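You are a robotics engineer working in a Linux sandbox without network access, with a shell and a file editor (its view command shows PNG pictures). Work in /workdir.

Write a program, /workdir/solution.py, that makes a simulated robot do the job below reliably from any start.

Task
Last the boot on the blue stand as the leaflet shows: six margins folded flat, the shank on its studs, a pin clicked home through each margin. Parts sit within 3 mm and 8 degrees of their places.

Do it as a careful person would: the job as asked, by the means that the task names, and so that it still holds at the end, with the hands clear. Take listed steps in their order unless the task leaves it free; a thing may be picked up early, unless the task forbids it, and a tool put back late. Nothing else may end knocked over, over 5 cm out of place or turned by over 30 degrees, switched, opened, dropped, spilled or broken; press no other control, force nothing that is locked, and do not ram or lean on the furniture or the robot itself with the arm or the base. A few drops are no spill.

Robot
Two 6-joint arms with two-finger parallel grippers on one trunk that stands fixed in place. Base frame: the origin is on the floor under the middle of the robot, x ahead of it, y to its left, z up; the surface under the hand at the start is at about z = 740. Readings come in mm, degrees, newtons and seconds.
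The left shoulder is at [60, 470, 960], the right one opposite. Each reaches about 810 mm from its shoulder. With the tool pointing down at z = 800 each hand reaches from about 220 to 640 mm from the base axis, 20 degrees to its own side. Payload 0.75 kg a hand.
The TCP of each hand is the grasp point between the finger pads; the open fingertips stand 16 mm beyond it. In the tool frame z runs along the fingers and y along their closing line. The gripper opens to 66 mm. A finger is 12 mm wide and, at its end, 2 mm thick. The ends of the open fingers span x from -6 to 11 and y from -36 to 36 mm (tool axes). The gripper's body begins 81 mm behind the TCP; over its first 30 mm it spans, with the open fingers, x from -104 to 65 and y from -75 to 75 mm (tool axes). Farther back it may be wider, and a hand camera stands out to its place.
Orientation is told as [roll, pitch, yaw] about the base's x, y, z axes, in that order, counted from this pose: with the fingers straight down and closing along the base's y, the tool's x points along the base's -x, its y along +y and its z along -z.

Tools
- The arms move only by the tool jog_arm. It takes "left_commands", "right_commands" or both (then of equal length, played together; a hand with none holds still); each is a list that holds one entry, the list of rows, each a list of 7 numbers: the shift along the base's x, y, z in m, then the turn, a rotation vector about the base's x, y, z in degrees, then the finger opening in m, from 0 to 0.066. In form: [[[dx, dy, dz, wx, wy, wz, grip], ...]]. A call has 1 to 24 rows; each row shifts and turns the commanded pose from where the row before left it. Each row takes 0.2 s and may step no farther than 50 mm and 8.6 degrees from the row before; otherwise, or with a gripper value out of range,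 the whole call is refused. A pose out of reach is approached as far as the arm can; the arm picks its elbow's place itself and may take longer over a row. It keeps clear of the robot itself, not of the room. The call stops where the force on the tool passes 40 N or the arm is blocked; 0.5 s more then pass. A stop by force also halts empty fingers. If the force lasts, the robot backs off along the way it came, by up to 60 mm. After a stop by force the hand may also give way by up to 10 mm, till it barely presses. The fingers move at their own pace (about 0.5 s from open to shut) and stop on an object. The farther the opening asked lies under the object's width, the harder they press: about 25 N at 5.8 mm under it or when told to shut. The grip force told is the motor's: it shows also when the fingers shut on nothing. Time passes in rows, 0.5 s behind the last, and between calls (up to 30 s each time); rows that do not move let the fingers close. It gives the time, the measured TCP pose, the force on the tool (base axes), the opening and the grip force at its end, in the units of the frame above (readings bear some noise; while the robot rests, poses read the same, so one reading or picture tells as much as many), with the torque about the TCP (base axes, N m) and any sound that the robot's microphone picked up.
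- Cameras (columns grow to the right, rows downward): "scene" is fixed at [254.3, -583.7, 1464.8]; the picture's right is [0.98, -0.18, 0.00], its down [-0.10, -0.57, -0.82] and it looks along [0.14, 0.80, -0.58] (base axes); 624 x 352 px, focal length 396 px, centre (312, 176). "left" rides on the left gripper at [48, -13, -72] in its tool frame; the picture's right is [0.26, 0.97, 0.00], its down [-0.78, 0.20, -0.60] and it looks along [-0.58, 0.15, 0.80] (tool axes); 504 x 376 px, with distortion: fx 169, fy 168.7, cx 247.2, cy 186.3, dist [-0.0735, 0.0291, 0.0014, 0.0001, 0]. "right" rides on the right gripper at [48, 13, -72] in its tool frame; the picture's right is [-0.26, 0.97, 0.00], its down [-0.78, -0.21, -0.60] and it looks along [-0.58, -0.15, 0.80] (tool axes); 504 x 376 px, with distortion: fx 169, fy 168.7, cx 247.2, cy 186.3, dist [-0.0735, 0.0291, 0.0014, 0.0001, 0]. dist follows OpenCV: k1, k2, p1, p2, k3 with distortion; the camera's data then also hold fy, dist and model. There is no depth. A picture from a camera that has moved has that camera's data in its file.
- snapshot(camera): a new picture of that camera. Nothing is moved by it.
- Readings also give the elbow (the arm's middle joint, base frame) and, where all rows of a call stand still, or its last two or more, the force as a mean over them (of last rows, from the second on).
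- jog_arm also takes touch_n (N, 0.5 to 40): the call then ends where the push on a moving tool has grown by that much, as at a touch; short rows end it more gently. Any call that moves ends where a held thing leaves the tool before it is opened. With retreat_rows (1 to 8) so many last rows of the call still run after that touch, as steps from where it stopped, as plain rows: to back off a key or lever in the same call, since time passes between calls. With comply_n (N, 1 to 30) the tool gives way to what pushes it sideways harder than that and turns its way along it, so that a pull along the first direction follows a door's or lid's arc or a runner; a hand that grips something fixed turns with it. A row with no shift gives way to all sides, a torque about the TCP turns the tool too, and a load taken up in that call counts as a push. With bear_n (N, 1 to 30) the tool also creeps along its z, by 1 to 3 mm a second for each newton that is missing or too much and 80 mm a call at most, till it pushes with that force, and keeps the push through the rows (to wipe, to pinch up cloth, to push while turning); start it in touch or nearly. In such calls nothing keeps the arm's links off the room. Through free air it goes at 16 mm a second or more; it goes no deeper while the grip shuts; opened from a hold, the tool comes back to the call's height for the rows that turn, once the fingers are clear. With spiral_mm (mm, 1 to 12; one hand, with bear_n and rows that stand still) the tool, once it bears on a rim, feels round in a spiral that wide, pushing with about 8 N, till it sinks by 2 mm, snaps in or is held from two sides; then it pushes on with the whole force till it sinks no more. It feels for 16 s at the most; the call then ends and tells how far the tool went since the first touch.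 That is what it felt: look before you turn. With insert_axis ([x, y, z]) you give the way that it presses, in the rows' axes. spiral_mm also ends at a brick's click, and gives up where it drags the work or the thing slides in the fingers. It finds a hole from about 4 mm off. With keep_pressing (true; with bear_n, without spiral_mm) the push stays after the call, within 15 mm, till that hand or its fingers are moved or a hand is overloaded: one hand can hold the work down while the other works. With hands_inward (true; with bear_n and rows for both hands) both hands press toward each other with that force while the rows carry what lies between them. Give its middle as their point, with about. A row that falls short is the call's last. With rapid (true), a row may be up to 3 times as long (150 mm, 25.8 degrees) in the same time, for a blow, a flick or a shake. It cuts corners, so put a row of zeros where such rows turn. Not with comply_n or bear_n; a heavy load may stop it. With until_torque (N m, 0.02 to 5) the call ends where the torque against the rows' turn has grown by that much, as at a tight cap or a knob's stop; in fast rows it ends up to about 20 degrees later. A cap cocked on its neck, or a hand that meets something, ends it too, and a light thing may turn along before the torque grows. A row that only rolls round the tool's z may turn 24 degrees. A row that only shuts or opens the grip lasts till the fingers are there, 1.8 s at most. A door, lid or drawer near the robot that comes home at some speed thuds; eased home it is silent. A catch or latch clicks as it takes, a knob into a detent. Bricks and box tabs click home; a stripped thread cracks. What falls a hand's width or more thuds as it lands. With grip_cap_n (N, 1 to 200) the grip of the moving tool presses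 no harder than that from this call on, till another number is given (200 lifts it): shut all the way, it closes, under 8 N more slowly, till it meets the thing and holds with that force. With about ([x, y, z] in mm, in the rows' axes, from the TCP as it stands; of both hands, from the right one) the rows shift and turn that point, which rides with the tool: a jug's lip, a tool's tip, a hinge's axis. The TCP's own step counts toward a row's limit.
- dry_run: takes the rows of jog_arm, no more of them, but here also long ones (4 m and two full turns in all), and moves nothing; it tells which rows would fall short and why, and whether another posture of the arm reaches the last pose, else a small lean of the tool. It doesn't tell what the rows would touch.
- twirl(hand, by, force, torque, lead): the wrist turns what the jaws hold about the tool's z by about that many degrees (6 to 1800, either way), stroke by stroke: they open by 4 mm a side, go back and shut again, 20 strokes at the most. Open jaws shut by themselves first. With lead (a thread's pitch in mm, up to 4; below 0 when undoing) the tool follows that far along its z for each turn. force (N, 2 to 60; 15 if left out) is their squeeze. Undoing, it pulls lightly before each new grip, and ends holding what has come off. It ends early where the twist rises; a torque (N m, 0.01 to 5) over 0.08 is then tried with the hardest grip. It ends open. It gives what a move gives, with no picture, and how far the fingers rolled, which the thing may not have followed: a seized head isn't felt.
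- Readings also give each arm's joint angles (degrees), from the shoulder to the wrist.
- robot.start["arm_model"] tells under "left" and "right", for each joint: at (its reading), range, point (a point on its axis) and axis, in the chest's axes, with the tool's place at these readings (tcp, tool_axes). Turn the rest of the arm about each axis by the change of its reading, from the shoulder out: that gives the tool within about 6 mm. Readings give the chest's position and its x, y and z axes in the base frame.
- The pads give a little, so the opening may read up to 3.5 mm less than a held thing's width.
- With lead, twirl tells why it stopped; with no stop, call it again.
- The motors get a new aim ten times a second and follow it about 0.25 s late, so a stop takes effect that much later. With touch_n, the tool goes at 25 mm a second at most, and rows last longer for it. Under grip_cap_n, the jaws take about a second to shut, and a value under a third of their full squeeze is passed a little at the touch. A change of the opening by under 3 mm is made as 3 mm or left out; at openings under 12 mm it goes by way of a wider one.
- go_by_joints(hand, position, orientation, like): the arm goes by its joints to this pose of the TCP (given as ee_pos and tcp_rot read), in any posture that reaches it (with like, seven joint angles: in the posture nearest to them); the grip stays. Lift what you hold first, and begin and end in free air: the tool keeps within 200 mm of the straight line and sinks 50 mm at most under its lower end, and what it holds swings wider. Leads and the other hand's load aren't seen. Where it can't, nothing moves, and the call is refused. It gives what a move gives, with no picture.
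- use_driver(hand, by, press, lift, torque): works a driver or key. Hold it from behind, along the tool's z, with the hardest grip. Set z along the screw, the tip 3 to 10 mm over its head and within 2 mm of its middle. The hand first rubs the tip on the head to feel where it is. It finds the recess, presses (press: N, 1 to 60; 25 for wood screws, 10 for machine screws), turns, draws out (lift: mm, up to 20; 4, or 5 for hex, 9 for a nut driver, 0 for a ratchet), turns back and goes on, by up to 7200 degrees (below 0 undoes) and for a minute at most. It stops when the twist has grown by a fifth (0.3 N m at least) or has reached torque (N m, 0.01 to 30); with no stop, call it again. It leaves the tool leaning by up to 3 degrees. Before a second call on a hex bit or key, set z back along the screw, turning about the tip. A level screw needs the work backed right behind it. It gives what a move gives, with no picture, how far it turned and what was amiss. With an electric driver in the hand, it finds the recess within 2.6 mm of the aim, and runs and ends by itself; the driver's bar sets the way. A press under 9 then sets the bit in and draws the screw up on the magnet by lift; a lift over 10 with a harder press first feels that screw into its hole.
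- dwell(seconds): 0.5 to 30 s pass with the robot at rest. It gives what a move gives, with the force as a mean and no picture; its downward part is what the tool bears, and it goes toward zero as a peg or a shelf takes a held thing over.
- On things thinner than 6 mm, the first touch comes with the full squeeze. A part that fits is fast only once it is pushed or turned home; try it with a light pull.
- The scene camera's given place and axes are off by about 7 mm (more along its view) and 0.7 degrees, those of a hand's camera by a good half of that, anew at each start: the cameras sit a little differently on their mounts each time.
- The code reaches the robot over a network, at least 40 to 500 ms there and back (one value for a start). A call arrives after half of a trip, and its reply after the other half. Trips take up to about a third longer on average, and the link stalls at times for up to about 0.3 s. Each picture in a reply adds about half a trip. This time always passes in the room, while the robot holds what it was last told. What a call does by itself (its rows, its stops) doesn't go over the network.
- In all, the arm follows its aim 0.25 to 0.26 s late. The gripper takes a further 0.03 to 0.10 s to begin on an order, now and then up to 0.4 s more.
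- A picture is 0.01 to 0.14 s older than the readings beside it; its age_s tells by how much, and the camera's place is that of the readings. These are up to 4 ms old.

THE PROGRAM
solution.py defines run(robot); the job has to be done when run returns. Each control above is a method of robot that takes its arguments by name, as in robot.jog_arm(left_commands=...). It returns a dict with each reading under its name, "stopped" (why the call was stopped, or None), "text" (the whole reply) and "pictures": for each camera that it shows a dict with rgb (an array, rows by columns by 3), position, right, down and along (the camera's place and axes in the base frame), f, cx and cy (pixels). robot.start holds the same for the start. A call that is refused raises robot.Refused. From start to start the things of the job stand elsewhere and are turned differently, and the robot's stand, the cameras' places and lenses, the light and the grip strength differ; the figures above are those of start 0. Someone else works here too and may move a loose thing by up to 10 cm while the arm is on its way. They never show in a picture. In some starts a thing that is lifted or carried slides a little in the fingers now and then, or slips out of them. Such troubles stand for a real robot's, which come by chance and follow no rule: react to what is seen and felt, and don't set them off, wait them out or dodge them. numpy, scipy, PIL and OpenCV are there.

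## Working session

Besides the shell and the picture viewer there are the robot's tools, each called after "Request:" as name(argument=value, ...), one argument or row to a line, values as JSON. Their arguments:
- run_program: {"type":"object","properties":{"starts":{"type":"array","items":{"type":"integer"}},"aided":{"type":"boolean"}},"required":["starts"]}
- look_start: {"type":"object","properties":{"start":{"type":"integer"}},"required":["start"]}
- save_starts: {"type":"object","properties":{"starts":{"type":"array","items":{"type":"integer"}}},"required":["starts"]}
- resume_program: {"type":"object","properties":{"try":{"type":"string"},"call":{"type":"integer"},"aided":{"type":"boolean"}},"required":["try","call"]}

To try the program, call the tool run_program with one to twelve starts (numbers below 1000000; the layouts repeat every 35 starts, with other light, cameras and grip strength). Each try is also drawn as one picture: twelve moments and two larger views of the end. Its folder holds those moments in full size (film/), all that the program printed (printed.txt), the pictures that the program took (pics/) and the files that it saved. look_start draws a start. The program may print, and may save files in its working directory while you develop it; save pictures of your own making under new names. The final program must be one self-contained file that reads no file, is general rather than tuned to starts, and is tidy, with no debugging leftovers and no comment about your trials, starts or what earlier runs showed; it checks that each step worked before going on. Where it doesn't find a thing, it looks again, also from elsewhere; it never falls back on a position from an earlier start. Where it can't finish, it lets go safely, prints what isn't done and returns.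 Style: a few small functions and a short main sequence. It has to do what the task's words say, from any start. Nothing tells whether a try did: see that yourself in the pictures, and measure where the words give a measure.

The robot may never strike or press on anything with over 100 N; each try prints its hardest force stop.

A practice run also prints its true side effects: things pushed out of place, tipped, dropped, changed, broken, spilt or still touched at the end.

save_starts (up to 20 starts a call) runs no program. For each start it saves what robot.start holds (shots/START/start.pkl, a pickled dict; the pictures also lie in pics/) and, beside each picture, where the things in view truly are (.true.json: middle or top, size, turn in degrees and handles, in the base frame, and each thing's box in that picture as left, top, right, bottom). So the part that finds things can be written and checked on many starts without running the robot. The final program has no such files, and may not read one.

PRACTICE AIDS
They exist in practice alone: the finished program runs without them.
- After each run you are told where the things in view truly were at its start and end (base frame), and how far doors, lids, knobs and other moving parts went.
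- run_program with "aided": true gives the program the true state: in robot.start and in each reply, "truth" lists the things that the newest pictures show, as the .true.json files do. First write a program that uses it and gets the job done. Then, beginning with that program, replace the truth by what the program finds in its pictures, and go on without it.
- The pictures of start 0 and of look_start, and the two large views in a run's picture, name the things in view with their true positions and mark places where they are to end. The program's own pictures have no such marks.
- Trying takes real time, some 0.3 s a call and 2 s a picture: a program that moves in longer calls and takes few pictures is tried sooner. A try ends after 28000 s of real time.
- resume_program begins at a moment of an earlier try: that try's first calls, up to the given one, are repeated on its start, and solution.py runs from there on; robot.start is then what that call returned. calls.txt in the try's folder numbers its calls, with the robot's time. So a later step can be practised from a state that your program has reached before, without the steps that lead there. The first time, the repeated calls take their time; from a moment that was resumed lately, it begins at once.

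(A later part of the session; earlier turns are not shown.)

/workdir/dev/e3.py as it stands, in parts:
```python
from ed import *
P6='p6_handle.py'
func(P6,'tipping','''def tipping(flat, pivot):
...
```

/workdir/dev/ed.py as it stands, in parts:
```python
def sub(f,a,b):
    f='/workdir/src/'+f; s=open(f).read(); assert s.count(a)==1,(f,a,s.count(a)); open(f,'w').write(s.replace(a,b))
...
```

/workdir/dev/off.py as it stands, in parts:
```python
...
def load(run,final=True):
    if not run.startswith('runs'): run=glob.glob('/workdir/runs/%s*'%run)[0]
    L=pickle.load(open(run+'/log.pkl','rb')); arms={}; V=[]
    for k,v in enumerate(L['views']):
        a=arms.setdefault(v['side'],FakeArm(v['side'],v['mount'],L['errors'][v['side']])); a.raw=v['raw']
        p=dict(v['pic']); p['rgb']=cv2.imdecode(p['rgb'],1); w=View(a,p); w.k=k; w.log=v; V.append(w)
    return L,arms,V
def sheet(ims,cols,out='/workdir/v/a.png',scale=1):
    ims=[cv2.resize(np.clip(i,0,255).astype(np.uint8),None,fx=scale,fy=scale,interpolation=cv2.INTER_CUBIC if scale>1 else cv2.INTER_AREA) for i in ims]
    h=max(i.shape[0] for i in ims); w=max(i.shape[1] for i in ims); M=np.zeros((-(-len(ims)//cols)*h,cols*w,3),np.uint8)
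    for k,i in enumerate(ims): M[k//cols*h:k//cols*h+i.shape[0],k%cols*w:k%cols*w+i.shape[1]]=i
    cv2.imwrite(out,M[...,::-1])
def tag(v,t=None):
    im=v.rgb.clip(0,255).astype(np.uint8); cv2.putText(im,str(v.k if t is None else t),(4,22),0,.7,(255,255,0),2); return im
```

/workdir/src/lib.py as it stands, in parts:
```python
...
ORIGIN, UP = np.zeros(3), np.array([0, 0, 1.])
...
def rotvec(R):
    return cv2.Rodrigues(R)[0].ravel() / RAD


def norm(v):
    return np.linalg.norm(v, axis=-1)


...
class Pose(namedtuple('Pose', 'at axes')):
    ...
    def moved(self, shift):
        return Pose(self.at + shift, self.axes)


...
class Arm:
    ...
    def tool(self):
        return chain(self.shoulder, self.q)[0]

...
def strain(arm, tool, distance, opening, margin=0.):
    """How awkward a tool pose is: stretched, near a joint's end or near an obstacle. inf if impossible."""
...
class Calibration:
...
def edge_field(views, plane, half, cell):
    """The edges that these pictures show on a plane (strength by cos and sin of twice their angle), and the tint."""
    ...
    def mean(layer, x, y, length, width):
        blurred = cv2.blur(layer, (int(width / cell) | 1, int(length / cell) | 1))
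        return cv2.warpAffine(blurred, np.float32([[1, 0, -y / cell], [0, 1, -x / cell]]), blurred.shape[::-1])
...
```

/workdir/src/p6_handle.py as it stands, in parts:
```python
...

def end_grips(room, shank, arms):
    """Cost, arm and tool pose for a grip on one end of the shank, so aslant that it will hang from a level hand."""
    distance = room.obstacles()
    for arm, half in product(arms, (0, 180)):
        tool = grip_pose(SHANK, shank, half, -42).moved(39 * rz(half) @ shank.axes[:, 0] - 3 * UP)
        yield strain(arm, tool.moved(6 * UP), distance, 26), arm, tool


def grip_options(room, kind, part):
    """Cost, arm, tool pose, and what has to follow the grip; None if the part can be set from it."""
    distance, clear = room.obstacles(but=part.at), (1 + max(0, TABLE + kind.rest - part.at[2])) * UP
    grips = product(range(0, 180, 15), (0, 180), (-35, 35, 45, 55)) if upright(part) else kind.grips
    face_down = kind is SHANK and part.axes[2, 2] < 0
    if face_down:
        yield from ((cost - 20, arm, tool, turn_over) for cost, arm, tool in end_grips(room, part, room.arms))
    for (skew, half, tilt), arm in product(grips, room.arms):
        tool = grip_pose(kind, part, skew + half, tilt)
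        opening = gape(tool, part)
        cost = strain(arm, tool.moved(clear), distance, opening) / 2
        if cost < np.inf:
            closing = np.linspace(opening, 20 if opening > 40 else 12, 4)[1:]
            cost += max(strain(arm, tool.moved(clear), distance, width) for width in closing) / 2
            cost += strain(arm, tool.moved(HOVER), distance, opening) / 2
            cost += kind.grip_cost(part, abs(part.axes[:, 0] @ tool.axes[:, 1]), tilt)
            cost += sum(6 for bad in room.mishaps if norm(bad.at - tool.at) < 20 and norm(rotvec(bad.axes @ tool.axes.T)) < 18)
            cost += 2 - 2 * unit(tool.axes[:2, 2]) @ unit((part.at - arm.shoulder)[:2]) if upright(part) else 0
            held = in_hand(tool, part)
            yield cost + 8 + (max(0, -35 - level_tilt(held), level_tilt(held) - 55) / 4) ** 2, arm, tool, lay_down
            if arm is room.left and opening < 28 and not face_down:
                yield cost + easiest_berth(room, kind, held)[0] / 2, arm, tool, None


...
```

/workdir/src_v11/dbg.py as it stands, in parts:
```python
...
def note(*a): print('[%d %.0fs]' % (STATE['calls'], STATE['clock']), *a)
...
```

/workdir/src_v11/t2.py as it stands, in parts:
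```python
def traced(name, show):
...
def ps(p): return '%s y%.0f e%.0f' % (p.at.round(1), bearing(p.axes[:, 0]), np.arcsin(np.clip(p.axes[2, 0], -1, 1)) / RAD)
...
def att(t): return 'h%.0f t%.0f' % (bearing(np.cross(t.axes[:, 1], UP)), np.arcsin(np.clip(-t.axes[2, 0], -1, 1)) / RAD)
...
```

Request:
run_program(
  starts=[1051,1052,1053,1054,1055,1056],
  aided=true,
)

```text
start 1051: the program ran to its end; ended at 629 s after 318 calls; force stops 0; side effects: none; picture: runs/056_start1051/film.png
truly, at the start (base frame, mm): steel shank middle [400.0, 52.0, 762.0], turned -68.0 degrees; red lasting pin middle [528.0, -72.0, 746.0], turned 35.0 degrees; red lasting pin middle [402.0, -85.0, 746.0], turned 10.0 degrees; red lasting pin middle [443.0, 55.0, 746.0], turned 11.0 degrees; red lasting pin middle [561.0, 85.0, 746.0], turned 72.0 degrees; red lasting pin middle [325.0, 103.0, 746.0], turned 66.0 degrees; near ball margin middle [424.0, 221.0, 926.0], turned to 77.9 degrees (shut 0.0, open 80.0); near waist margin middle [430.0, 274.0, 926.0], turned to 75.9 degrees (shut 0.0, open 80.0); near heel margin middle [434.0, 327.0, 926.0], turned to 77.1 degrees (shut 0.0, open 80.0); far ball margin middle [500.0, 221.0, 926.0], turned to 76.6 degrees (shut 0.0, open 80.0); far waist margin middle [496.0, 274.0, 926.0], turned to 74.1 degrees (shut 0.0, open 80.0); far heel margin middle [492.0, 327.0, 926.0], turned to 74.5 degrees (shut 0.0, open 80.0); pin block middle [359.0, 34.0, 750.0], turned -68.0 degrees; orange heel lift middle [460.0, -220.0, 744.0], turned -88.0 degrees; brown heel lift middle [369.0, -310.0, 744.0], turned -100.0 degrees; black top piece middle [548.0, -220.0, 744.0], turned -98.0 degrees
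truly, at the end (base frame, mm): steel shank middle [463.0, 293.0, 919.0], turned 90.0 degrees; red lasting pin middle [528.0, -72.0, 746.0], turned 35.0 degrees; red lasting pin middle [402.0, -85.0, 746.0], turned 10.0 degrees; red lasting pin middle [443.0, 55.0, 746.0], turned 11.0 degrees; red lasting pin middle [312.0, 256.0, 746.0], turned -10.0 degrees; red lasting pin middle [325.0, 103.0, 746.0], turned 66.0 degrees; red lasting pin middle [345.0, 186.0, 746.0], turned 151.0 degrees; near heel margin middle [441.0, 327.0, 917.0], turned to -0.0 degrees (shut 0.0, open 80.0); far heel margin middle [486.0, 327.0, 917.0], turned to -0.0 degrees (shut 0.0, open 80.0); near waist margin middle [437.0, 273.0, 918.0], turned to 0.0 degrees (shut 0.0, open 80.0); far waist margin middle [489.0, 273.0, 917.0], turned to -0.0 degrees (shut 0.0, open 80.0); near ball margin middle [432.0, 221.0, 917.0], turned to -0.0 degrees (shut 0.0, open 80.0); far ball margin middle [493.0, 221.0, 917.0], turned to -0.0 degrees (shut 0.0, open 80.0); press bar middle [338.0, -495.0, 746.0], turned -90.0 degrees; brown heel lift middle [369.0, -310.0, 744.0], turned -100.0 degrees; orange heel lift middle [369.0, -680.0, 744.0], turned -83.0 degrees
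truly, parts that move: near ball margin turns from 0 (shut) to 80 (open) degrees: 77.9 at the start, -0 to 77.9 on the way, -0 at the end; near waist margin turns from 0 (shut) to 80 (open) degrees: 75.9 at the start, -0 to 75.9 on the way, 0 at the end; near heel margin turns from 0 (shut) to 80 (open) degrees: 77.1 at the start, -0 to 77.1 on the way, -0 at the end; far ball margin turns from 0 (shut) to 80 (open) degrees: 76.6 at the start, -0 to 76.6 on the way, -0 at the end; far waist margin turns from 0 (shut) to 80 (open) degrees: 74.1 at the start, -0 to 74.1 on the way, -0 at the end; far heel margin turns from 0 (shut) to 80 (open) degrees: 74.5 at the start, -0 to 74.5 on the way, -0 at the end
.4 742. ] y80 e0
[264 544s] spot_shank v43 by [-0.5 -0.5  0. ]
[275 557s]   touch left [740.3, 740.2]
[278 561s] take left h-100 t20 w11.9 held [ 6.2 -0.  14.9] a-21 TRUE [481.0, 40.0, 742.0] y-100.0 t0
[281 572s] spot_shank v44 by [1. 0. 0.]
[290 583s]   touch left [918.6, 918.6]
[290 583s] shank_sinks True 0.6 at [-0.4  0.4]
[293 587s] caught True at [-0.5 -1.3  0.7]
[304 604s]   touch left [921.5, 921.2]
[313 619s]   best_shank 3 2.63 [459.3 293.  918. ] y-90 e0
[313 619s] stud_shows v45 True
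[313 619s] stud_shows v45 True
[318 629s] SEATED
[318 629s] END real 385 s, cpu 25 s, 48 pictures

start 1052: the program ran to its end; ended at 942 s after 472 calls; force stops 0; side effects: none; picture: runs/056_start1052/film.png
truly, at the start (base frame, mm): steel shank middle [475.0, -90.0, 762.0], turned -87.0 degrees; red lasting pin middle [407.0, 48.0, 750.0], turned -144.0 degrees; red lasting pin middle [286.0, 0.0, 746.0], turned -175.0 degrees; red lasting pin middle [445.0, -209.0, 746.0], turned -38.0 degrees; red lasting pin middle [517.0, -198.0, 746.0], turned 174.0 degrees; red lasting pin middle [539.0, -56.0, 746.0], turned -90.0 degrees; near ball margin middle [424.0, 121.0, 926.0], turned to 77.9 degrees (shut 0.0, open 80.0); near waist margin middle [430.0, 174.0, 926.0], turned to 75.9 degrees (shut 0.0, open 80.0); near heel margin middle [434.0, 227.0, 926.0], turned to 77.1 degrees (shut 0.0, open 80.0); far ball margin middle [500.0, 121.0, 926.0], turned to 76.6 degrees (shut 0.0, open 80.0); far waist margin middle [496.0, 174.0, 926.0], turned to 74.1 degrees (shut 0.0, open 80.0); far heel margin middle [492.0, 227.0, 926.0], turned to 74.5 degrees (shut 0.0, open 80.0); pin block middle [430.0, -93.0, 750.0], turned -87.0 degrees; orange heel lift middle [460.0, -320.0, 744.0], turned -88.0 degrees; brown heel lift middle [369.0, -410.0, 744.0], turned -100.0 degrees; black top piece middle [548.0, -320.0, 744.0], turned -98.0 degrees
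truly, at the end (base frame, mm): steel shank middle [464.0, 193.0, 919.0], turned -90.0 degrees; red lasting pin middle [407.0, 48.0, 750.0], turned -144.0 degrees; red lasting pin middle [286.0, 0.0, 746.0], turned -175.0 degrees; red lasting pin middle [344.0, 108.0, 746.0], turned 10.0 degrees; red lasting pin middle [445.0, -209.0, 746.0], turned -38.0 degrees; red lasting pin middle [517.0, -198.0, 746.0], turned 174.0 degrees; red lasting pin middle [539.0, -56.0, 746.0], turned -90.0 degrees; near heel margin middle [441.0, 227.0, 917.0], turned to -0.0 degrees (shut 0.0, open 80.0); far heel margin middle [485.0, 227.0, 917.0], turned to -0.0 degrees (shut 0.0, open 80.0); brown heel lift middle [369.0, -410.0, 744.0], turned -100.0 degrees; near waist margin middle [437.0, 173.0, 917.0], turned to -0.0 degrees (shut 0.0, open 80.0); press bar middle [338.0, -595.0, 746.0], turned -90.0 degrees; far waist margin middle [489.0, 173.0, 917.0], turned to -0.0 degrees (shut 0.0, open 80.0); near ball margin middle [432.0, 121.0, 917.0], turned to -0.0 degrees (shut 0.0, open 80.0); orange heel lift middle [460.0, -320.0, 744.0], turned -88.0 degrees; far ball margin middle [493.0, 121.0, 917.0], turned to -0.0 degrees (shut 0.0, open 80.0)
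truly, parts that move: near ball margin turns from 0 (shut) to 80 (open) degrees: 77.9 at the start, -0 to 77.9 on the way, -0 at the end; near waist margin turns from 0 (shut) to 80 (open) degrees: 75.9 at the start, -0 to 75.9 on the way, -0 at the end; near heel margin turns from 0 (shut) to 80 (open) degrees: 77.1 at the start, -0 to 77.1 on the way, -0 at the end; far ball margin turns from 0 (shut) to 80 (open) degrees: 76.6 at the start, -0 to 76.6 on the way, -0 at the end; far waist margin turns from 0 (shut) to 80 (open) degrees: 74.1 at the start, -0 to 74.1 on the way, -0 at the end; far heel margin turns from 0 (shut) to 80 (open) degrees: 74.5 at the start, -0 to 74.5 on the way, -0 at the end
 741. ] y122 e0
[420 864s] spot_shank v83 by [-0.   0.5  0. ]
[430 876s]   touch left [740.4, 740.4]
[433 880s] take left h-58 t15 w11.7 held [ 7.9  0.  14.1] a-16 TRUE [307.0, 45.0, 742.0] y-58.0 t0
[435 885s] spot_shank v84 by [-1.5 -0.   0. ]
[440 892s]   touch left [919.0, 919.0]
[440 892s] shank_sinks True 1.0 at [-0.6  1. ]
[443 896s] caught True at [0.1 1.2 0.7]
[458 917s]   touch left [921.9, 921.7]
[467 932s]   best_shank 3 2.37 [468.4 194.2 918. ] y-90 e0
[467 932s] stud_shows v85 True
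[467 932s] stud_shows v85 True
[472 942s] SEATED
[472 942s] END real 562 s, cpu 43 s, 88 pictures

start 1053: the program ran to its end; ended at 495 s after 256 calls; force stops 0; side effects: none; picture: runs/056_start1053/film.png
truly, at the start (base frame, mm): steel shank middle [493.0, -70.0, 762.0], turned -90.0 degrees; red lasting pin middle [341.0, -69.0, 746.0], turned -125.0 degrees; red lasting pin middle [371.0, 76.0, 746.0], turned 164.0 degrees; red lasting pin middle [288.0, 126.0, 746.0], turned -6.0 degrees; red lasting pin middle [383.0, -195.0, 746.0], turned 23.0 degrees; red lasting pin middle [310.0, -169.0, 746.0], turned 146.0 degrees; red lasting pin middle [481.0, -193.0, 746.0], turned 19.0 degrees; near ball margin middle [424.0, 121.0, 926.0], turned to 77.9 degrees (shut 0.0, open 80.0); near waist margin middle [430.0, 174.0, 926.0], turned to 75.9 degrees (shut 0.0, open 80.0); near heel margin middle [434.0, 227.0, 926.0], turned to 77.1 degrees (shut 0.0, open 80.0); far ball margin middle [500.0, 121.0, 926.0], turned to 76.6 degrees (shut 0.0, open 80.0); far waist margin middle [496.0, 174.0, 926.0], turned to 74.1 degrees (shut 0.0, open 80.0); far heel margin middle [492.0, 227.0, 926.0], turned to 74.5 degrees (shut 0.0, open 80.0); pin block middle [448.0, -70.0, 750.0], turned -90.0 degrees; orange heel lift middle [460.0, -320.0, 744.0], turned -88.0 degrees; brown heel lift middle [369.0, -410.0, 744.0], turned -100.0 degrees
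truly, at the end (base frame, mm): steel shank middle [464.0, 193.0, 919.0], turned 90.0 degrees; red lasting pin middle [341.0, -69.0, 746.0], turned -125.0 degrees; red lasting pin middle [288.0, 126.0, 746.0], turned -6.0 degrees; red lasting pin middle [383.0, -195.0, 746.0], turned 23.0 degrees; red lasting pin middle [310.0, -169.0, 746.0], turned 146.0 degrees; red lasting pin middle [481.0, -193.0, 746.0], turned 19.0 degrees; near heel margin middle [441.0, 227.0, 917.0], turned to -0.0 degrees (shut 0.0, open 80.0); brown heel lift middle [369.0, -410.0, 744.0], turned -100.0 degrees; orange flannel middle [404.0, 560.0, 759.0], its own corners [[318.0, 555.0, 741.0], [412.0, 491.0, 742.0], [508.0, 558.0, 742.0], [341.0, 647.0, 745.0]], 30% lying open; press bar middle [338.0, -595.0, 746.0], turned -90.0 degrees; far heel margin middle [485.0, 227.0, 917.0], turned to -0.0 degrees (shut 0.0, open 80.0); near waist margin middle [437.0, 173.0, 917.0], turned to -0.0 degrees (shut 0.0, open 80.0); orange heel lift middle [460.0, -320.0, 744.0], turned -88.0 degrees; far waist margin middle [489.0, 173.0, 917.0], turned to -0.0 degrees (shut 0.0, open 80.0); near ball margin middle [432.0, 121.0, 917.0], turned to -0.0 degrees (shut 0.0, open 80.0); cream heel lift middle [550.0, -410.0, 744.0], turned -100.0 degrees
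truly, parts that move: near ball margin turns from 0 (shut) to 80 (open) degrees: 77.9 at the start, -0 to 77.9 on the way, -0 at the end; near waist margin turns from 0 (shut) to 80 (open) degrees: 75.9 at the start, -0 to 75.9 on the way, -0 at the end; near heel margin turns from 0 (shut) to 80 (open) degrees: 77.1 at the start, -0 to 77.1 on the way, -0 at the end; far ball margin turns from 0 (shut) to 80 (open) degrees: 76.6 at the start, -0 to 76.6 on the way, -0 at the end; far waist margin turns from 0 (shut) to 80 (open) degrees: 74.1 at the start, -0 to 74.1 on the way, -0 at the end; far heel margin turns from 0 (shut) to 80 (open) degrees: 74.5 at the start, -0 to 74.5 on the way, -0 at the end
3.3 146.2 741. ] y80 e0
[205 411s] spot_shank v37 by [-0.5 -0.   0. ]
[212 419s]   touch left [739.8]
[215 424s] take left h80 t25 w11.8 held [ 4.3 -0.  16. ] a155 TRUE [344.0, 146.0, 742.0] y-100.0 t0
[219 437s] spot_shank v38 by [0.5 0.  0. ]
[225 444s]   touch left [918.4, 918.4]
[225 444s] shank_sinks True 0.4 at [0.7 0. ]
[228 448s] caught True at [ 0.8 -0.8  0.6]
[241 468s]   touch left [921.1, 921.1]
[250 483s]   best_shank 3 2.36 [461.3 194.  918. ] y-90 e0
[250 483s] stud_shows v39 True
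[250 483s] stud_shows v39 True
[256 495s] SEATED
[256 495s] END real 304 s, cpu 21 s, 42 pictures

start 1054: the program ran to its end; ended at 610 s after 308 calls; force stops 0; side effects: none; picture: runs/056_start1054/film.png
truly, at the start (base frame, mm): steel shank middle [493.0, -20.0, 762.0], turned -90.0 degrees; red lasting pin middle [356.0, 155.0, 746.0], turned 66.0 degrees; red lasting pin middle [410.0, 109.0, 751.0], turned -180.0 degrees; red lasting pin middle [346.0, 8.0, 746.0], turned -81.0 degrees; red lasting pin middle [589.0, -49.0, 746.0], turned -121.0 degrees; red lasting pin middle [291.0, -65.0, 746.0], turned 150.0 degrees; red lasting pin middle [550.0, -133.0, 746.0], turned -33.0 degrees; near ball margin middle [424.0, 171.0, 926.0], turned to 77.9 degrees (shut 0.0, open 80.0); near waist margin middle [430.0, 224.0, 926.0], turned to 75.9 degrees (shut 0.0, open 80.0); near heel margin middle [434.0, 277.0, 926.0], turned to 77.1 degrees (shut 0.0, open 80.0); far ball margin middle [500.0, 171.0, 926.0], turned to 76.6 degrees (shut 0.0, open 80.0); far waist margin middle [496.0, 224.0, 926.0], turned to 74.1 degrees (shut 0.0, open 80.0); far heel margin middle [492.0, 277.0, 926.0], turned to 74.5 degrees (shut 0.0, open 80.0); pin block middle [448.0, -20.0, 750.0], turned -90.0 degrees; orange heel lift middle [460.0, -270.0, 744.0], turned -88.0 degrees
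truly, at the end (base frame, mm): steel shank middle [463.0, 243.0, 919.0], turned -90.0 degrees; red lasting pin middle [356.0, 155.0, 746.0], turned 66.0 degrees; red lasting pin middle [410.0, 109.0, 751.0], turned -180.0 degrees; red lasting pin middle [346.0, 8.0, 746.0], turned -81.0 degrees; red lasting pin middle [349.0, 89.0, 746.0], turned -169.0 degrees; red lasting pin middle [291.0, -65.0, 746.0], turned 150.0 degrees; red lasting pin middle [550.0, -133.0, 746.0], turned -33.0 degrees; near heel margin middle [441.0, 277.0, 917.0], turned to -0.0 degrees (shut 0.0, open 80.0); far heel margin middle [485.0, 277.0, 917.0], turned to -0.0 degrees (shut 0.0, open 80.0); near waist margin middle [437.0, 223.0, 917.0], turned to -0.0 degrees (shut 0.0, open 80.0); far waist margin middle [489.0, 223.0, 918.0], turned to 0.0 degrees (shut 0.0, open 80.0); press bar middle [338.0, -545.0, 746.0], turned -90.0 degrees; near ball margin middle [432.0, 171.0, 917.0], turned to -0.0 degrees (shut 0.0, open 80.0); brown heel lift middle [369.0, -360.0, 744.0], turned -100.0 degrees; far ball margin middle [493.0, 171.0, 917.0], turned to -0.0 degrees (shut 0.0, open 80.0); orange heel lift middle [460.0, -270.0, 744.0], turned -88.0 degrees
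truly, parts that move: near ball margin turns from 0 (shut) to 80 (open) degrees: 77.9 at the start, -0 to 77.9 on the way, -0 at the end; near waist margin turns from 0 (shut) to 80 (open) degrees: 75.9 at the start, -0 to 75.9 on the way, -0 at the end; near heel margin turns from 0 (shut) to 80 (open) degrees: 77.1 at the start, -0 to 77.1 on the way, -0 at the end; far ball margin turns from 0 (shut) to 80 (open) degrees: 76.6 at the start, -0 to 76.6 on the way, -0 at the end; far waist margin turns from 0 (shut) to 80 (open) degrees: 74.1 at the start, -0 to 74.1 on the way, 0 at the end; far heel margin turns from 0 (shut) to 80 (open) degrees: 74.5 at the start, -0 to 74.5 on the way, -0 at the end
9.2 230.7 742. ] y60 e0
[258 527s] spot_shank v55 by [0.5 0.  0. ]
[263 533s]   touch left [741.0]
[266 538s] take left h60 t20 w11.7 held [ 5.3 -0.  15. ] a159 TRUE [347.0, 235.0, 742.0] y60.0 t0
[269 549s] spot_shank v56 by [-0.5  0.   0. ]
[279 561s]   touch left [918.6, 918.6]
[279 561s] shank_sinks True 0.6 at [-0.4  1. ]
[282 565s] caught True at [ 0.1 -0.3  0.6]
[294 584s]   touch left [921.4, 921.4]
[303 599s]   best_shank 3 2.18 [465.3 238.  919. ] y-91 e0
[303 599s] stud_shows v57 True
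[303 599s] stud_shows v57 True
[308 610s] SEATED
[308 610s] END real 376 s, cpu 29 s, 60 pictures

start 1055: the program ran to its end; ended at 466 s after 246 calls; force stops 0; side effects: none; picture: runs/056_start1055/film.png
truly, at the start (base frame, mm): steel shank middle [493.0, -70.0, 762.0], turned -90.0 degrees; red lasting pin middle [477.0, 14.0, 750.0], turned -97.0 degrees; red lasting pin middle [355.0, 57.0, 746.0], turned -36.0 degrees; red lasting pin middle [370.0, 107.0, 746.0], turned 81.0 degrees; red lasting pin middle [569.0, -103.0, 746.0], turned 90.0 degrees; red lasting pin middle [478.0, -180.0, 746.0], turned -116.0 degrees; red lasting pin middle [402.0, -227.0, 746.0], turned 95.0 degrees; near ball margin middle [424.0, 121.0, 926.0], turned to 77.9 degrees (shut 0.0, open 80.0); near waist margin middle [430.0, 174.0, 926.0], turned to 75.9 degrees (shut 0.0, open 80.0); near heel margin middle [434.0, 227.0, 926.0], turned to 77.1 degrees (shut 0.0, open 80.0); far ball margin middle [500.0, 121.0, 926.0], turned to 76.6 degrees (shut 0.0, open 80.0); far waist margin middle [496.0, 174.0, 926.0], turned to 74.1 degrees (shut 0.0, open 80.0); far heel margin middle [492.0, 227.0, 926.0], turned to 74.5 degrees (shut 0.0, open 80.0); pin block middle [448.0, -70.0, 750.0], turned -90.0 degrees; orange heel lift middle [460.0, -320.0, 744.0], turned -88.0 degrees
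truly, at the end (base frame, mm): steel shank middle [463.0, 193.0, 919.0], turned -90.0 degrees; red lasting pin middle [477.0, 14.0, 750.0], turned -97.0 degrees; red lasting pin middle [355.0, 57.0, 746.0], turned -36.0 degrees; red lasting pin middle [569.0, -103.0, 746.0], turned 90.0 degrees; red lasting pin middle [478.0, -180.0, 746.0], turned -116.0 degrees; red lasting pin middle [402.0, -227.0, 746.0], turned 95.0 degrees; near heel margin middle [441.0, 227.0, 917.0], turned to -0.0 degrees (shut 0.0, open 80.0); orange flannel middle [404.0, 560.0, 759.0], its own corners [[318.0, 555.0, 741.0], [412.0, 491.0, 742.0], [508.0, 558.0, 742.0], [341.0, 647.0, 745.0]], 30% lying open; far heel margin middle [485.0, 227.0, 917.0], turned to -0.0 degrees (shut 0.0, open 80.0); brown heel lift middle [369.0, -410.0, 744.0], turned -100.0 degrees; near waist margin middle [437.0, 173.0, 917.0], turned to -0.0 degrees (shut 0.0, open 80.0); press bar middle [338.0, -595.0, 746.0], turned -90.0 degrees; far waist margin middle [489.0, 173.0, 917.0], turned to -0.0 degrees (shut 0.0, open 80.0); near ball margin middle [432.0, 121.0, 917.0], turned to -0.0 degrees (shut 0.0, open 80.0); orange heel lift middle [460.0, -320.0, 744.0], turned -88.0 degrees; far ball margin middle [493.0, 121.0, 917.0], turned to -0.0 degrees (shut 0.0, open 80.0)
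truly, parts that move: near ball margin turns from 0 (shut) to 80 (open) degrees: 77.9 at the start, -0 to 77.9 on the way, -0 at the end; near waist margin turns from 0 (shut) to 80 (open) degrees: 75.9 at the start, -0 to 75.9 on the way, -0 at the end; near heel margin turns from 0 (shut) to 80 (open) degrees: 77.1 at the start, -0 to 77.1 on the way, -0 at the end; far ball margin turns from 0 (shut) to 80 (open) degrees: 76.6 at the start, -0 to 76.6 on the way, -0 at the end; far waist margin turns from 0 (shut) to 80 (open) degrees: 74.1 at the start, -0 to 74.1 on the way, -0 at the end; far heel margin turns from 0 (shut) to 80 (open) degrees: 74.5 at the start, -0 to 74.5 on the way, -0 at the end
 -26.6 741. ] y101 e0
[196 391s] spot_shank v37 by [-0.5 -0.5  0. ]
[202 398s]   touch left [740.1]
[205 402s] take left h-79 t20 w11.8 held [ 4.1 -0.  15.4] a-20 TRUE [314.0, -27.0, 742.0] y-80.0 t0
[207 407s] spot_shank v38 by [ 0.5 -0.   0. ]
[217 418s]   touch left [918.8, 918.7]
[217 418s] shank_sinks True 0.7 at [-0.   0.2]
[220 422s] caught True at [0.7 1.4 0.7]
[232 441s]   touch left [921.3, 921.2]
[241 456s]   best_shank 3 2.00 [462.1 193.5 918. ] y-90 e0
[241 456s] stud_shows v39 True
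[241 456s] stud_shows v39 True
[246 466s] SEATED
[246 466s] END real 291 s, cpu 19 s, 42 pictures

start 1056: the program ran to its end; ended at 502 s after 286 calls; force stops 0; side effects: none; picture: runs/056_start1056/film.png
truly, at the start (base frame, mm): steel shank middle [477.0, -110.0, 762.0], turned -100.0 degrees; red lasting pin middle [473.0, -3.0, 746.0], turned -29.0 degrees; red lasting pin middle [537.0, -150.0, 746.0], turned 179.0 degrees; red lasting pin middle [561.0, 60.0, 746.0], turned -128.0 degrees; red lasting pin middle [301.0, 117.0, 746.0], turned -9.0 degrees; red lasting pin middle [568.0, -149.0, 746.0], turned -91.0 degrees; red lasting pin middle [562.0, -59.0, 746.0], turned 24.0 degrees; near ball margin middle [424.0, 121.0, 926.0], turned to 77.9 degrees (shut 0.0, open 80.0); near waist margin middle [430.0, 174.0, 926.0], turned to 75.9 degrees (shut 0.0, open 80.0); near heel margin middle [434.0, 227.0, 926.0], turned to 77.1 degrees (shut 0.0, open 80.0); far ball margin middle [500.0, 121.0, 926.0], turned to 76.6 degrees (shut 0.0, open 80.0); far waist margin middle [496.0, 174.0, 926.0], turned to 74.1 degrees (shut 0.0, open 80.0); far heel margin middle [492.0, 227.0, 926.0], turned to 74.5 degrees (shut 0.0, open 80.0); pin block middle [433.0, -102.0, 750.0], turned -100.0 degrees; orange heel lift middle [460.0, -320.0, 744.0], turned -88.0 degrees
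truly, at the end (base frame, mm): steel shank middle [463.0, 194.0, 919.0], turned -90.0 degrees; red lasting pin middle [537.0, -150.0, 746.0], turned 179.0 degrees; red lasting pin middle [346.0, 106.0, 746.0], turned -170.0 degrees; red lasting pin middle [301.0, 117.0, 746.0], turned -9.0 degrees; red lasting pin middle [568.0, -149.0, 746.0], turned -91.0 degrees; red lasting pin middle [562.0, -59.0, 746.0], turned 24.0 degrees; near heel margin middle [441.0, 227.0, 917.0], turned to -0.0 degrees (shut 0.0, open 80.0); far heel margin middle [485.0, 227.0, 917.0], turned to -0.0 degrees (shut 0.0, open 80.0); brown heel lift middle [369.0, -410.0, 744.0], turned -100.0 degrees; near waist margin middle [437.0, 173.0, 917.0], turned to -0.0 degrees (shut 0.0, open 80.0); press bar middle [338.0, -595.0, 746.0], turned -90.0 degrees; far waist margin middle [489.0, 173.0, 917.0], turned to -0.0 degrees (shut 0.0, open 80.0); near ball margin middle [432.0, 121.0, 917.0], turned to -0.0 degrees (shut 0.0, open 80.0); orange heel lift middle [460.0, -320.0, 744.0], turned -88.0 degrees; far ball margin middle [493.0, 121.0, 917.0], turned to -0.0 degrees (shut 0.0, open 80.0); cream heel lift middle [550.0, -411.0, 744.0], turned -100.0 degrees
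truly, parts that move: near ball margin turns from 0 (shut) to 80 (open) degrees: 77.9 at the start, -0 to 77.9 on the way, -0 at the end; near waist margin turns from 0 (shut) to 80 (open) degrees: 75.9 at the start, -0 to 75.9 on the way, -0 at the end; near heel margin turns from 0 (shut) to 80 (open) degrees: 77.1 at the start, -0 to 77.1 on the way, -0 at the end; far ball margin turns from 0 (shut) to 80 (open) degrees: 76.6 at the start, -0 to 76.6 on the way, -0 at the end; far waist margin turns from 0 (shut) to 80 (open) degrees: 74.1 at the start, -0 to 74.1 on the way, -0 at the end; far heel margin turns from 0 (shut) to 80 (open) degrees: 74.5 at the start, -0 to 74.5 on the way, -0 at the end
9.3 -28.5 740. ] y102 e0
[234 433s] spot_shank v42 by [-0.5  1.   0. ]
[244 442s]   touch left [739.4]
[247 446s] take left h-78 t20 w11.8 held [ 3.7 -0.  15.8] a-20 TRUE [309.0, -26.0, 742.0] y-77.0 t0
[249 450s] spot_shank v43 by [ 2.  0. -0.]
[256 458s]   touch left [918.8, 918.8]
[256 458s] shank_sinks True 0.8 at [-0.1  0.7]
[259 462s] caught True at [0.4 1.9 0.7]
[272 479s]   touch left [921.5, 921.5]
[281 493s]   best_shank 3 2.29 [464.6 190.8 918. ] y-90 e0
[281 493s] stud_shows v44 True
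[281 493s] stud_shows v44 True
[286 502s] SEATED
[286 502s] END real 314 s, cpu 22 s, 47 pictures
```

```bash
cd /workdir; for r in runs/056*; do echo == $r; grep '^\[\|^[a-z_]*, att' $r/printed.txt | grep 'locate_shank\|take \|arc\|turn_over\|FLIP\|TROUBLE\|attempt\|lay_down\|TEXT\|cost' | grep -v 'lasting\|snap' | cut -c1-170 | tail -16; done
```

```text
== runs/056_start1051
[189 362s] lay_down left h-100 t25 [308.7 249.4 746. ] y80 e0
[194 377s] locate_shank v36 [398.3  52.1 761. ] y-68 e0 TRUE [400.0, 52.0, 762.0] y-68.0 t0
[210 403s] take right h-68 t-42 w12.2 held [33.7 -0.  39.9] a-138 TRUE [400.0, 52.0, 762.0] y-68.0 t0
[210 403s] cheapest cost 22.1 (there is no room to turn the shank over)
[213 415s] arc from h80 t70 [477.  44. 835.] w12.2 [  41.   53.   77.  107.   39. -128.]
[214 419s] arc to h80 t33 [468.  -2. 769.] w11.9 False [-16.6, -15.5, 5.3]
[221 428s] turn_over right h82 t31 [473.   37.9 742. ] y81 e0
[221 428s] FLIPPED
[228 455s] locate_shank v39 [475.7  35.4 744. ] y81 e0 TRUE [477.0, 35.0, 742.0] y-99.0 t180
[244 483s] take right h-99 t-42 w11.9 held [29.2 -0.  41.6] a42 TRUE [477.0, 35.0, 742.0] y-99.0 t180
[244 483s] cheapest cost 22.0 (there is no room to turn the shank over)
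[247 495s] arc from h80 t70 [478.  39. 830.] w11.9 [  40.   53.   78.  109.   39. -130.]
[248 499s] arc to h80 t33 [470.  -6. 768.] w11.9 False [-17.6, -14.4, 5.5]
[254 508s] turn_over right h81 t32 [478.8  41.  742. ] y80 e0
[261 534s] locate_shank v42 [479.3  40.9 742. ] y80 e0 TRUE [481.0, 40.0, 742.0] y-100.0 t0
[278 561s] take left h-100 t20 w11.9 held [ 6.2 -0.  14.9] a-21 TRUE [481.0, 40.0, 742.0] y-100.0 t0
== runs/056_start1052
[282 558s] FLIPPED
[288 574s]   TROUBLE in locate_shank the shank is not plain to see
set_shank, attempt 1: the shank is not plain to see
[328 658s] locate_shank v70 [321.8  94.9 745. ] y-58 e0 
[340 683s] take NOT HELD right h-58 t-42
[346 699s] locate_shank v73 [321.8  94.9 744. ] y-58 e0 
[359 725s] take NOT HELD right h-58 t-42
[365 741s] locate_shank v76 [322.   94.4 744. ] y-58 e0 
[376 765s] take NOT HELD right h-58 t-42
[382 782s] locate_shank v79 [322.   94.4 745. ] y-58 e0 
[401 815s] take right h-58 t-42 w11.7 held [32.7 -0.  42.6] a-140 
[404 827s] arc from h120 t70 [318.  45. 835.] w11.7 [  45.   51.   80.   83.   66. -127.]
[405 831s] arc to h120 t32 [339.   4. 767.] w11.7 False [-10.7, -14.2, 6.7]
[411 839s] turn_over right h122 t32 [314.8  42.3 742. ] y121 e0
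[417 855s] locate_shank v82 [312.  47. 741.] y122 e0 TRUE [307.0, 45.0, 742.0] y-58.0 t0
[433 880s] take left h-58 t15 w11.7 held [ 7.9  0.  14.1] a-16 TRUE [307.0, 45.0, 742.0] y-58.0 t0
== runs/056_start1053
[134 252s] locate_shank v30 [492.8 -68.2 763. ] y-89 e0 TRUE [493.0, -70.0, 762.0] y-90.0 t0
[149 274s] take right h-89 t-42 w11.8 held [34.7  0.  39.6] a-138 TRUE [493.0, -70.0, 762.0] y-90.0 t0
[152 287s] arc from h80 t70 [346. 152. 832.] w11.8 [  60.   52.   77.  132.   26. -142.]
[153 291s] arc to h80 t33 [338. 111. 770.] w11.8 False [-10.2, -18.9, 6.1]
[160 301s] turn_over right h83 t34 [341.9 151.  742. ] y82 e0
[160 301s] FLIPPED
[168 325s] locate_shank v33 [341.7 153.6 744. ] y82 e0 TRUE [343.0, 153.0, 742.0] y-99.0 t180
[184 354s] take right h-98 t-42 w11.8 held [31.  -0.  42.6] a42 TRUE [343.0, 153.0, 742.0] y-99.0 t180
[188 368s] arc from h80 t70 [347. 149. 831.] w11.8 [  60.   52.   78.  132.   26. -142.]
[189 372s] arc to h80 t33 [338. 104. 770.] w11.8 False [-8.5, -18.1, 5.6]
[195 380s] turn_over right h81 t31 [344.  147.1 742. ] y80 e0
[203 406s] locate_shank v36 [343.4 146.7 741. ] y80 e0 TRUE [344.0, 146.0, 742.0] y-100.0 t0
[215 424s] take left h80 t25 w11.8 held [ 4.3 -0.  16. ] a155 TRUE [344.0, 146.0, 742.0] y-100.0 t0
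== runs/056_start1054
[156 308s] locate_shank v33 [491.1 -25.1 762. ] y-91 e0 TRUE [493.0, -20.0, 762.0] y-90.0 t0
[172 331s] take right h-91 t-42 w12.1 held [33.8 -0.  39.9] a-137 TRUE [493.0, -20.0, 762.0] y-90.0 t0
[172 331s] cheapest cost 14.2 (there is no room to turn the shank over)
[175 344s] arc from h80 t70 [316. 165. 833.] w12.1 [  63.   52.   78.  139.   25. -148.]
[176 347s] arc to h80 t32 [308. 119. 769.] w11.7 False [-10.8, -20.9, 6.0]
[183 357s] turn_over right h81 t32 [313.7 161.3 742. ] y81 e0
[183 357s] FLIPPED
[190 375s]   TROUBLE in locate_shank the shank is not plain to see
set_shank, attempt 1: the shank is not plain to see
[227 456s] locate_shank v51 [280.3  82.7 746. ] y-99 e0 TRUE [280.0, 86.0, 742.0] y-99.0 t180
[239 476s] take left h81 t-42 w12.1 held [30.7  0.  42.9] a43 TRUE [280.0, 86.0, 742.0] y-99.0 t180
[242 488s] arc from h60 t70 [349. 230. 832.] w12.1 [ -64.   45.   95.   51.   94. -148.]
[243 492s] arc to h60 t32 [326. 189. 767.] w11.7 False [7.4, -14.1, -7.6]
[249 501s] turn_over left h60 t32 [348.5 229.4 742. ] y60 e0
[256 523s] locate_shank v54 [349.  230.3 742. ] y60 e0 TRUE [347.0, 235.0, 742.0] y60.0 t0
[266 538s] take left h60 t20 w11.7 held [ 5.3 -0.  15. ] a159 TRUE [347.0, 235.0, 742.0] y60.0 t0
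== runs/056_start1055
[136 257s] locate_shank v30 [492.  -70.3 762. ] y-90 e0 TRUE [493.0, -70.0, 762.0] y-90.0 t0
[145 274s] take right h-90 t-42 w12.1 held [34.3  0.  38.9] a-138 TRUE [493.0, -70.0, 762.0] y-90.0 t0
[148 286s] arc from h100 t70 [312. -22. 834.] w12.1 [  43.   38.  111.  108.   56. -148.]
[149 290s] arc to h100 t32 [320. -66. 767.] w12.1 False [-8.6, -11.1, 6.0]
[156 299s] turn_over right h100 t32 [311.9 -26.5 742. ] y100 e0
[156 299s] FLIPPED
[162 317s] locate_shank v33 [312.2 -27.9 744. ] y100 e0 TRUE [313.0, -28.0, 742.0] y-80.0 t180
[177 342s] take right h-80 t-42 w11.9 held [29.7 -0.  41.7] a42 TRUE [313.0, -28.0, 742.0] y-80.0 t180
[180 354s] arc from h100 t70 [312. -25. 830.] w11.9 [  42.   39.  111.  108.   57. -149.]
[181 357s] arc to h100 t32 [321. -72. 767.] w11.8 False [-8.8, -10.6, 5.9]
[188 367s] turn_over right h102 t31 [313.5 -27.1 742. ] y101 e0
[194 384s] locate_shank v36 [313.3 -26.2 741. ] y101 e0 TRUE [314.0, -27.0, 742.0] y-80.0 t0
[205 402s] take left h-79 t20 w11.8 held [ 4.1 -0.  15.4] a-20 TRUE [314.0, -27.0, 742.0] y-80.0 t0
== runs/056_start1056
[152 267s] TEXT ['right hand out of reach, approached as far as the arm can: row 1 (row 1: joint 2 at its end (1 is at the shoulder); short by 3.0 mm and 0.0 degrees)']
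[155 271s] take right h63 t55 w10.5 held [ 2.2  0.  14. ] a-56 TRUE [561.0, 60.0, 746.0] y-128.0 t90
[163 286s] lay_down right h100 t55 [346.1 110.6 746. ] y-80 e0
[168 299s] locate_shank v35 [ 476.9 -112.2  762. ] y-100 e0 TRUE [477.0, -110.0, 762.0] y-100.0 t0
[184 321s] take right h-100 t-42 w11.8 held [34.4 -0.  40.4] a-138 TRUE [477.0, -110.0, 762.0] y-100.0 t0
[187 332s] arc from h100 t70 [314. -25. 834.] w11.8 [  42.   38.  111.  107.   56. -148.]
[188 336s] arc to h100 t33 [322. -71. 769.] w11.8 False [-8.4, -10.2, 6.8]
[197 348s] turn_over right h102 t33 [315.5 -30.2 742. ] y101 e0
[197 348s] FLIPPED
[203 364s] locate_shank v38 [316.5 -27.5 743. ] y100 e0 TRUE [315.0, -25.0, 742.0] y-80.0 t180
[215 386s] take right h-80 t-42 w11.8 held [28.9 -0.  40.2] a43 TRUE [315.0, -25.0, 742.0] y-80.0 t180
[218 396s] arc from h100 t70 [313. -25. 828.] w11.8 [  42.   39.  111.  108.   56. -149.]
[219 400s] arc to h100 t33 [322. -74. 766.] w11.8 False [-7.7, -11.3, 6.5]
[226 409s] turn_over right h102 t32 [311.1 -29.7 742. ] y101 e0
[232 426s] locate_shank v41 [310.2 -27.8 740. ] y102 e0 TRUE [309.0, -26.0, 742.0] y-77.0 t0
[247 446s] take left h-78 t20 w11.8 held [ 3.7 -0.  15.8] a-20 TRUE [309.0, -26.0, 742.0] y-77.0 t0
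```

```bash
cd /workdir; grep '^\[' runs/056_start1052/printed.txt | sed -n '/\[2[6-9][0-9] /,/\[404 /p' | grep -v 'best_shank' | cut -c1-250; cd dev; python3 - <<'EOF'
from off import *
L,arms,V=load('056_start1052')
print([(m['call'],round(m['width'],1),m['opening']) for m in L['moves'] if m['side']=='right' and 329<m['call']<402 and m['opening']==0])
sheet([tag(V[k]) for k in (54,55,69,70,71,80)],3)
EOF
```

```text
[260 521s] spot_shank v53 by [0.  0.5 0. ]
[272 535s] take right h-86 t-42 w12.2 held [34.8  0.  38.7] a-139 TRUE [475.0, -89.0, 762.0] y-86.0 t0
[275 546s] arc from h120 t70 [315.  48. 833.] w12.2 [  46.   51.   79.   84.   66. -126.]
[276 550s] arc to h120 t33 [338.  10. 768.] w12.2 False [-11.1, -13.8, 6.4]
[279 554s]   touch right [747.3, 745.4, 745.3]
[282 558s] turn_over right h122 t32 [314.5  43.6 742. ] y121 e0
[282 558s] FLIPPED
[288 574s]   TROUBLE in locate_shank the shank is not plain to see
[322 638s] survey v68 shank [321.3  94.6 742. ] y-57 e0 block [480.1 -90.3 762. ] y-87 e0 pins [[408.0, 45.0, 749.0], [446.0, -207.0, 745.0], [528.0, -199.0, 746.0], [544.0, -50.0, 747.0], [349.0, 114.0, 746.0], [296.0, 1.0, 744.0]]
[328 658s] locate_shank v70 [321.8  94.9 745. ] y-58 e0 
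[333 674s] spot_shank v71 by [ 2.5 -0.  -0. ]
[338 680s]   touch right [746.6]
[340 683s] take NOT HELD right h-58 t-42
[346 699s] locate_shank v73 [321.8  94.9 744. ] y-58 e0 
[351 714s] spot_shank v74 by [1.5 0.5 0. ]
[357 722s]   touch right [746.1, 746.0]
[359 725s] take NOT HELD right h-58 t-42
[365 741s] locate_shank v76 [322.   94.4 744. ] y-58 e0 
[370 757s] spot_shank v77 by [ 1.5 -0.  -0. ]
[374 762s]   touch right [745.5, 745.2]
[376 765s] take NOT HELD right h-58 t-42
[382 782s] locate_shank v79 [322.   94.4 745. ] y-58 e0 
[387 798s] spot_shank v80 by [ 2.  -0.5 -0. ]
[398 811s]   touch right [745.0, 743.8, 742.8, 741.7, 741.7]
[401 815s] take right h-58 t-42 w11.7 held [32.7 -0.  42.6] a-140 
[404 827s] arc from h120 t70 [318.  45. 835.] w11.7 [  45.   51.   80.   83.   66. -127.]
[(400, 11.7, 0.0), (401, 11.7, 0.0)]
```

View /workdir/v/a.png

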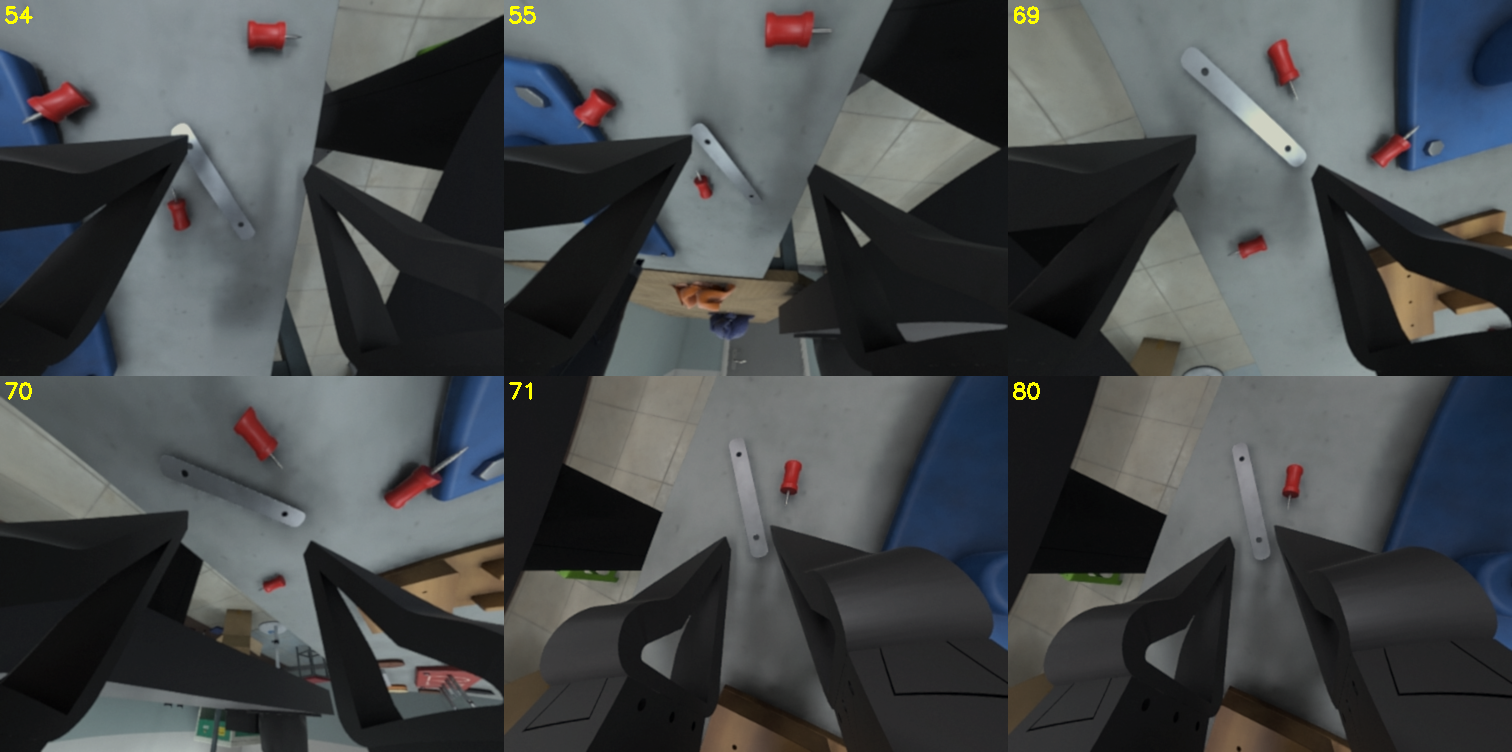

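```bash
cd /workdir/dev && cat > e4.py <<'EOF'
from ed import *
P6='p6_handle.py'
sub(P6,'''def end_grips(room''','''def setbacks(room, tool):
    """How often a grip like this has gone wrong."""
    return sum(norm(bad.at - tool.at) < 20 and norm(rotvec(bad.axes @ tool.axes.T)) < 18 for bad in room.mishaps)


def end_grips(room''')
sub(P6,'''yield strain(arm, tool.moved(6 * UP), distance, 26), arm, tool
''','''yield strain(arm, tool.moved(6 * UP), distance, 26) + 15 * setbacks(room, tool), arm, tool
''')
sub(P6,'(cost - 20, arm, tool, turn_over)','(cost - 10, arm, tool, turn_over)')
sub(P6,'''            cost += kind.grip_cost(part, abs(part.axes[:, 0] @ tool.axes[:, 1]), tilt)
            cost += sum(6 for bad in room.mishaps if norm(bad.at - tool.at) < 20 and norm(rotvec(bad.axes @ tool.axes.T)) < 18)
''','''            cost += kind.grip_cost(part, abs(part.axes[:, 0] @ tool.axes[:, 1]), tilt) + 6 * setbacks(room, tool)
''')
EOF
python3 e4.py; cd ..; cat >> src/t2.py <<'EOF'
traced('turn_over', lambda r, arm, room: '%s %s %s' % (arm.side, att(arm.tool), ps(r)))
traced('sweep', lambda r, room, pin: str(pin.round()))
_rs = rib_shows
def rib_shows(views, shank): note('  rib %.2f' % -edge_field(views, shank, (20, 5), 0.5)[:, 1:-1, 0].mean()); return _rs(views, shank)
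EOF
./mk.sh src/t2.py
```

```text
(no output)
```

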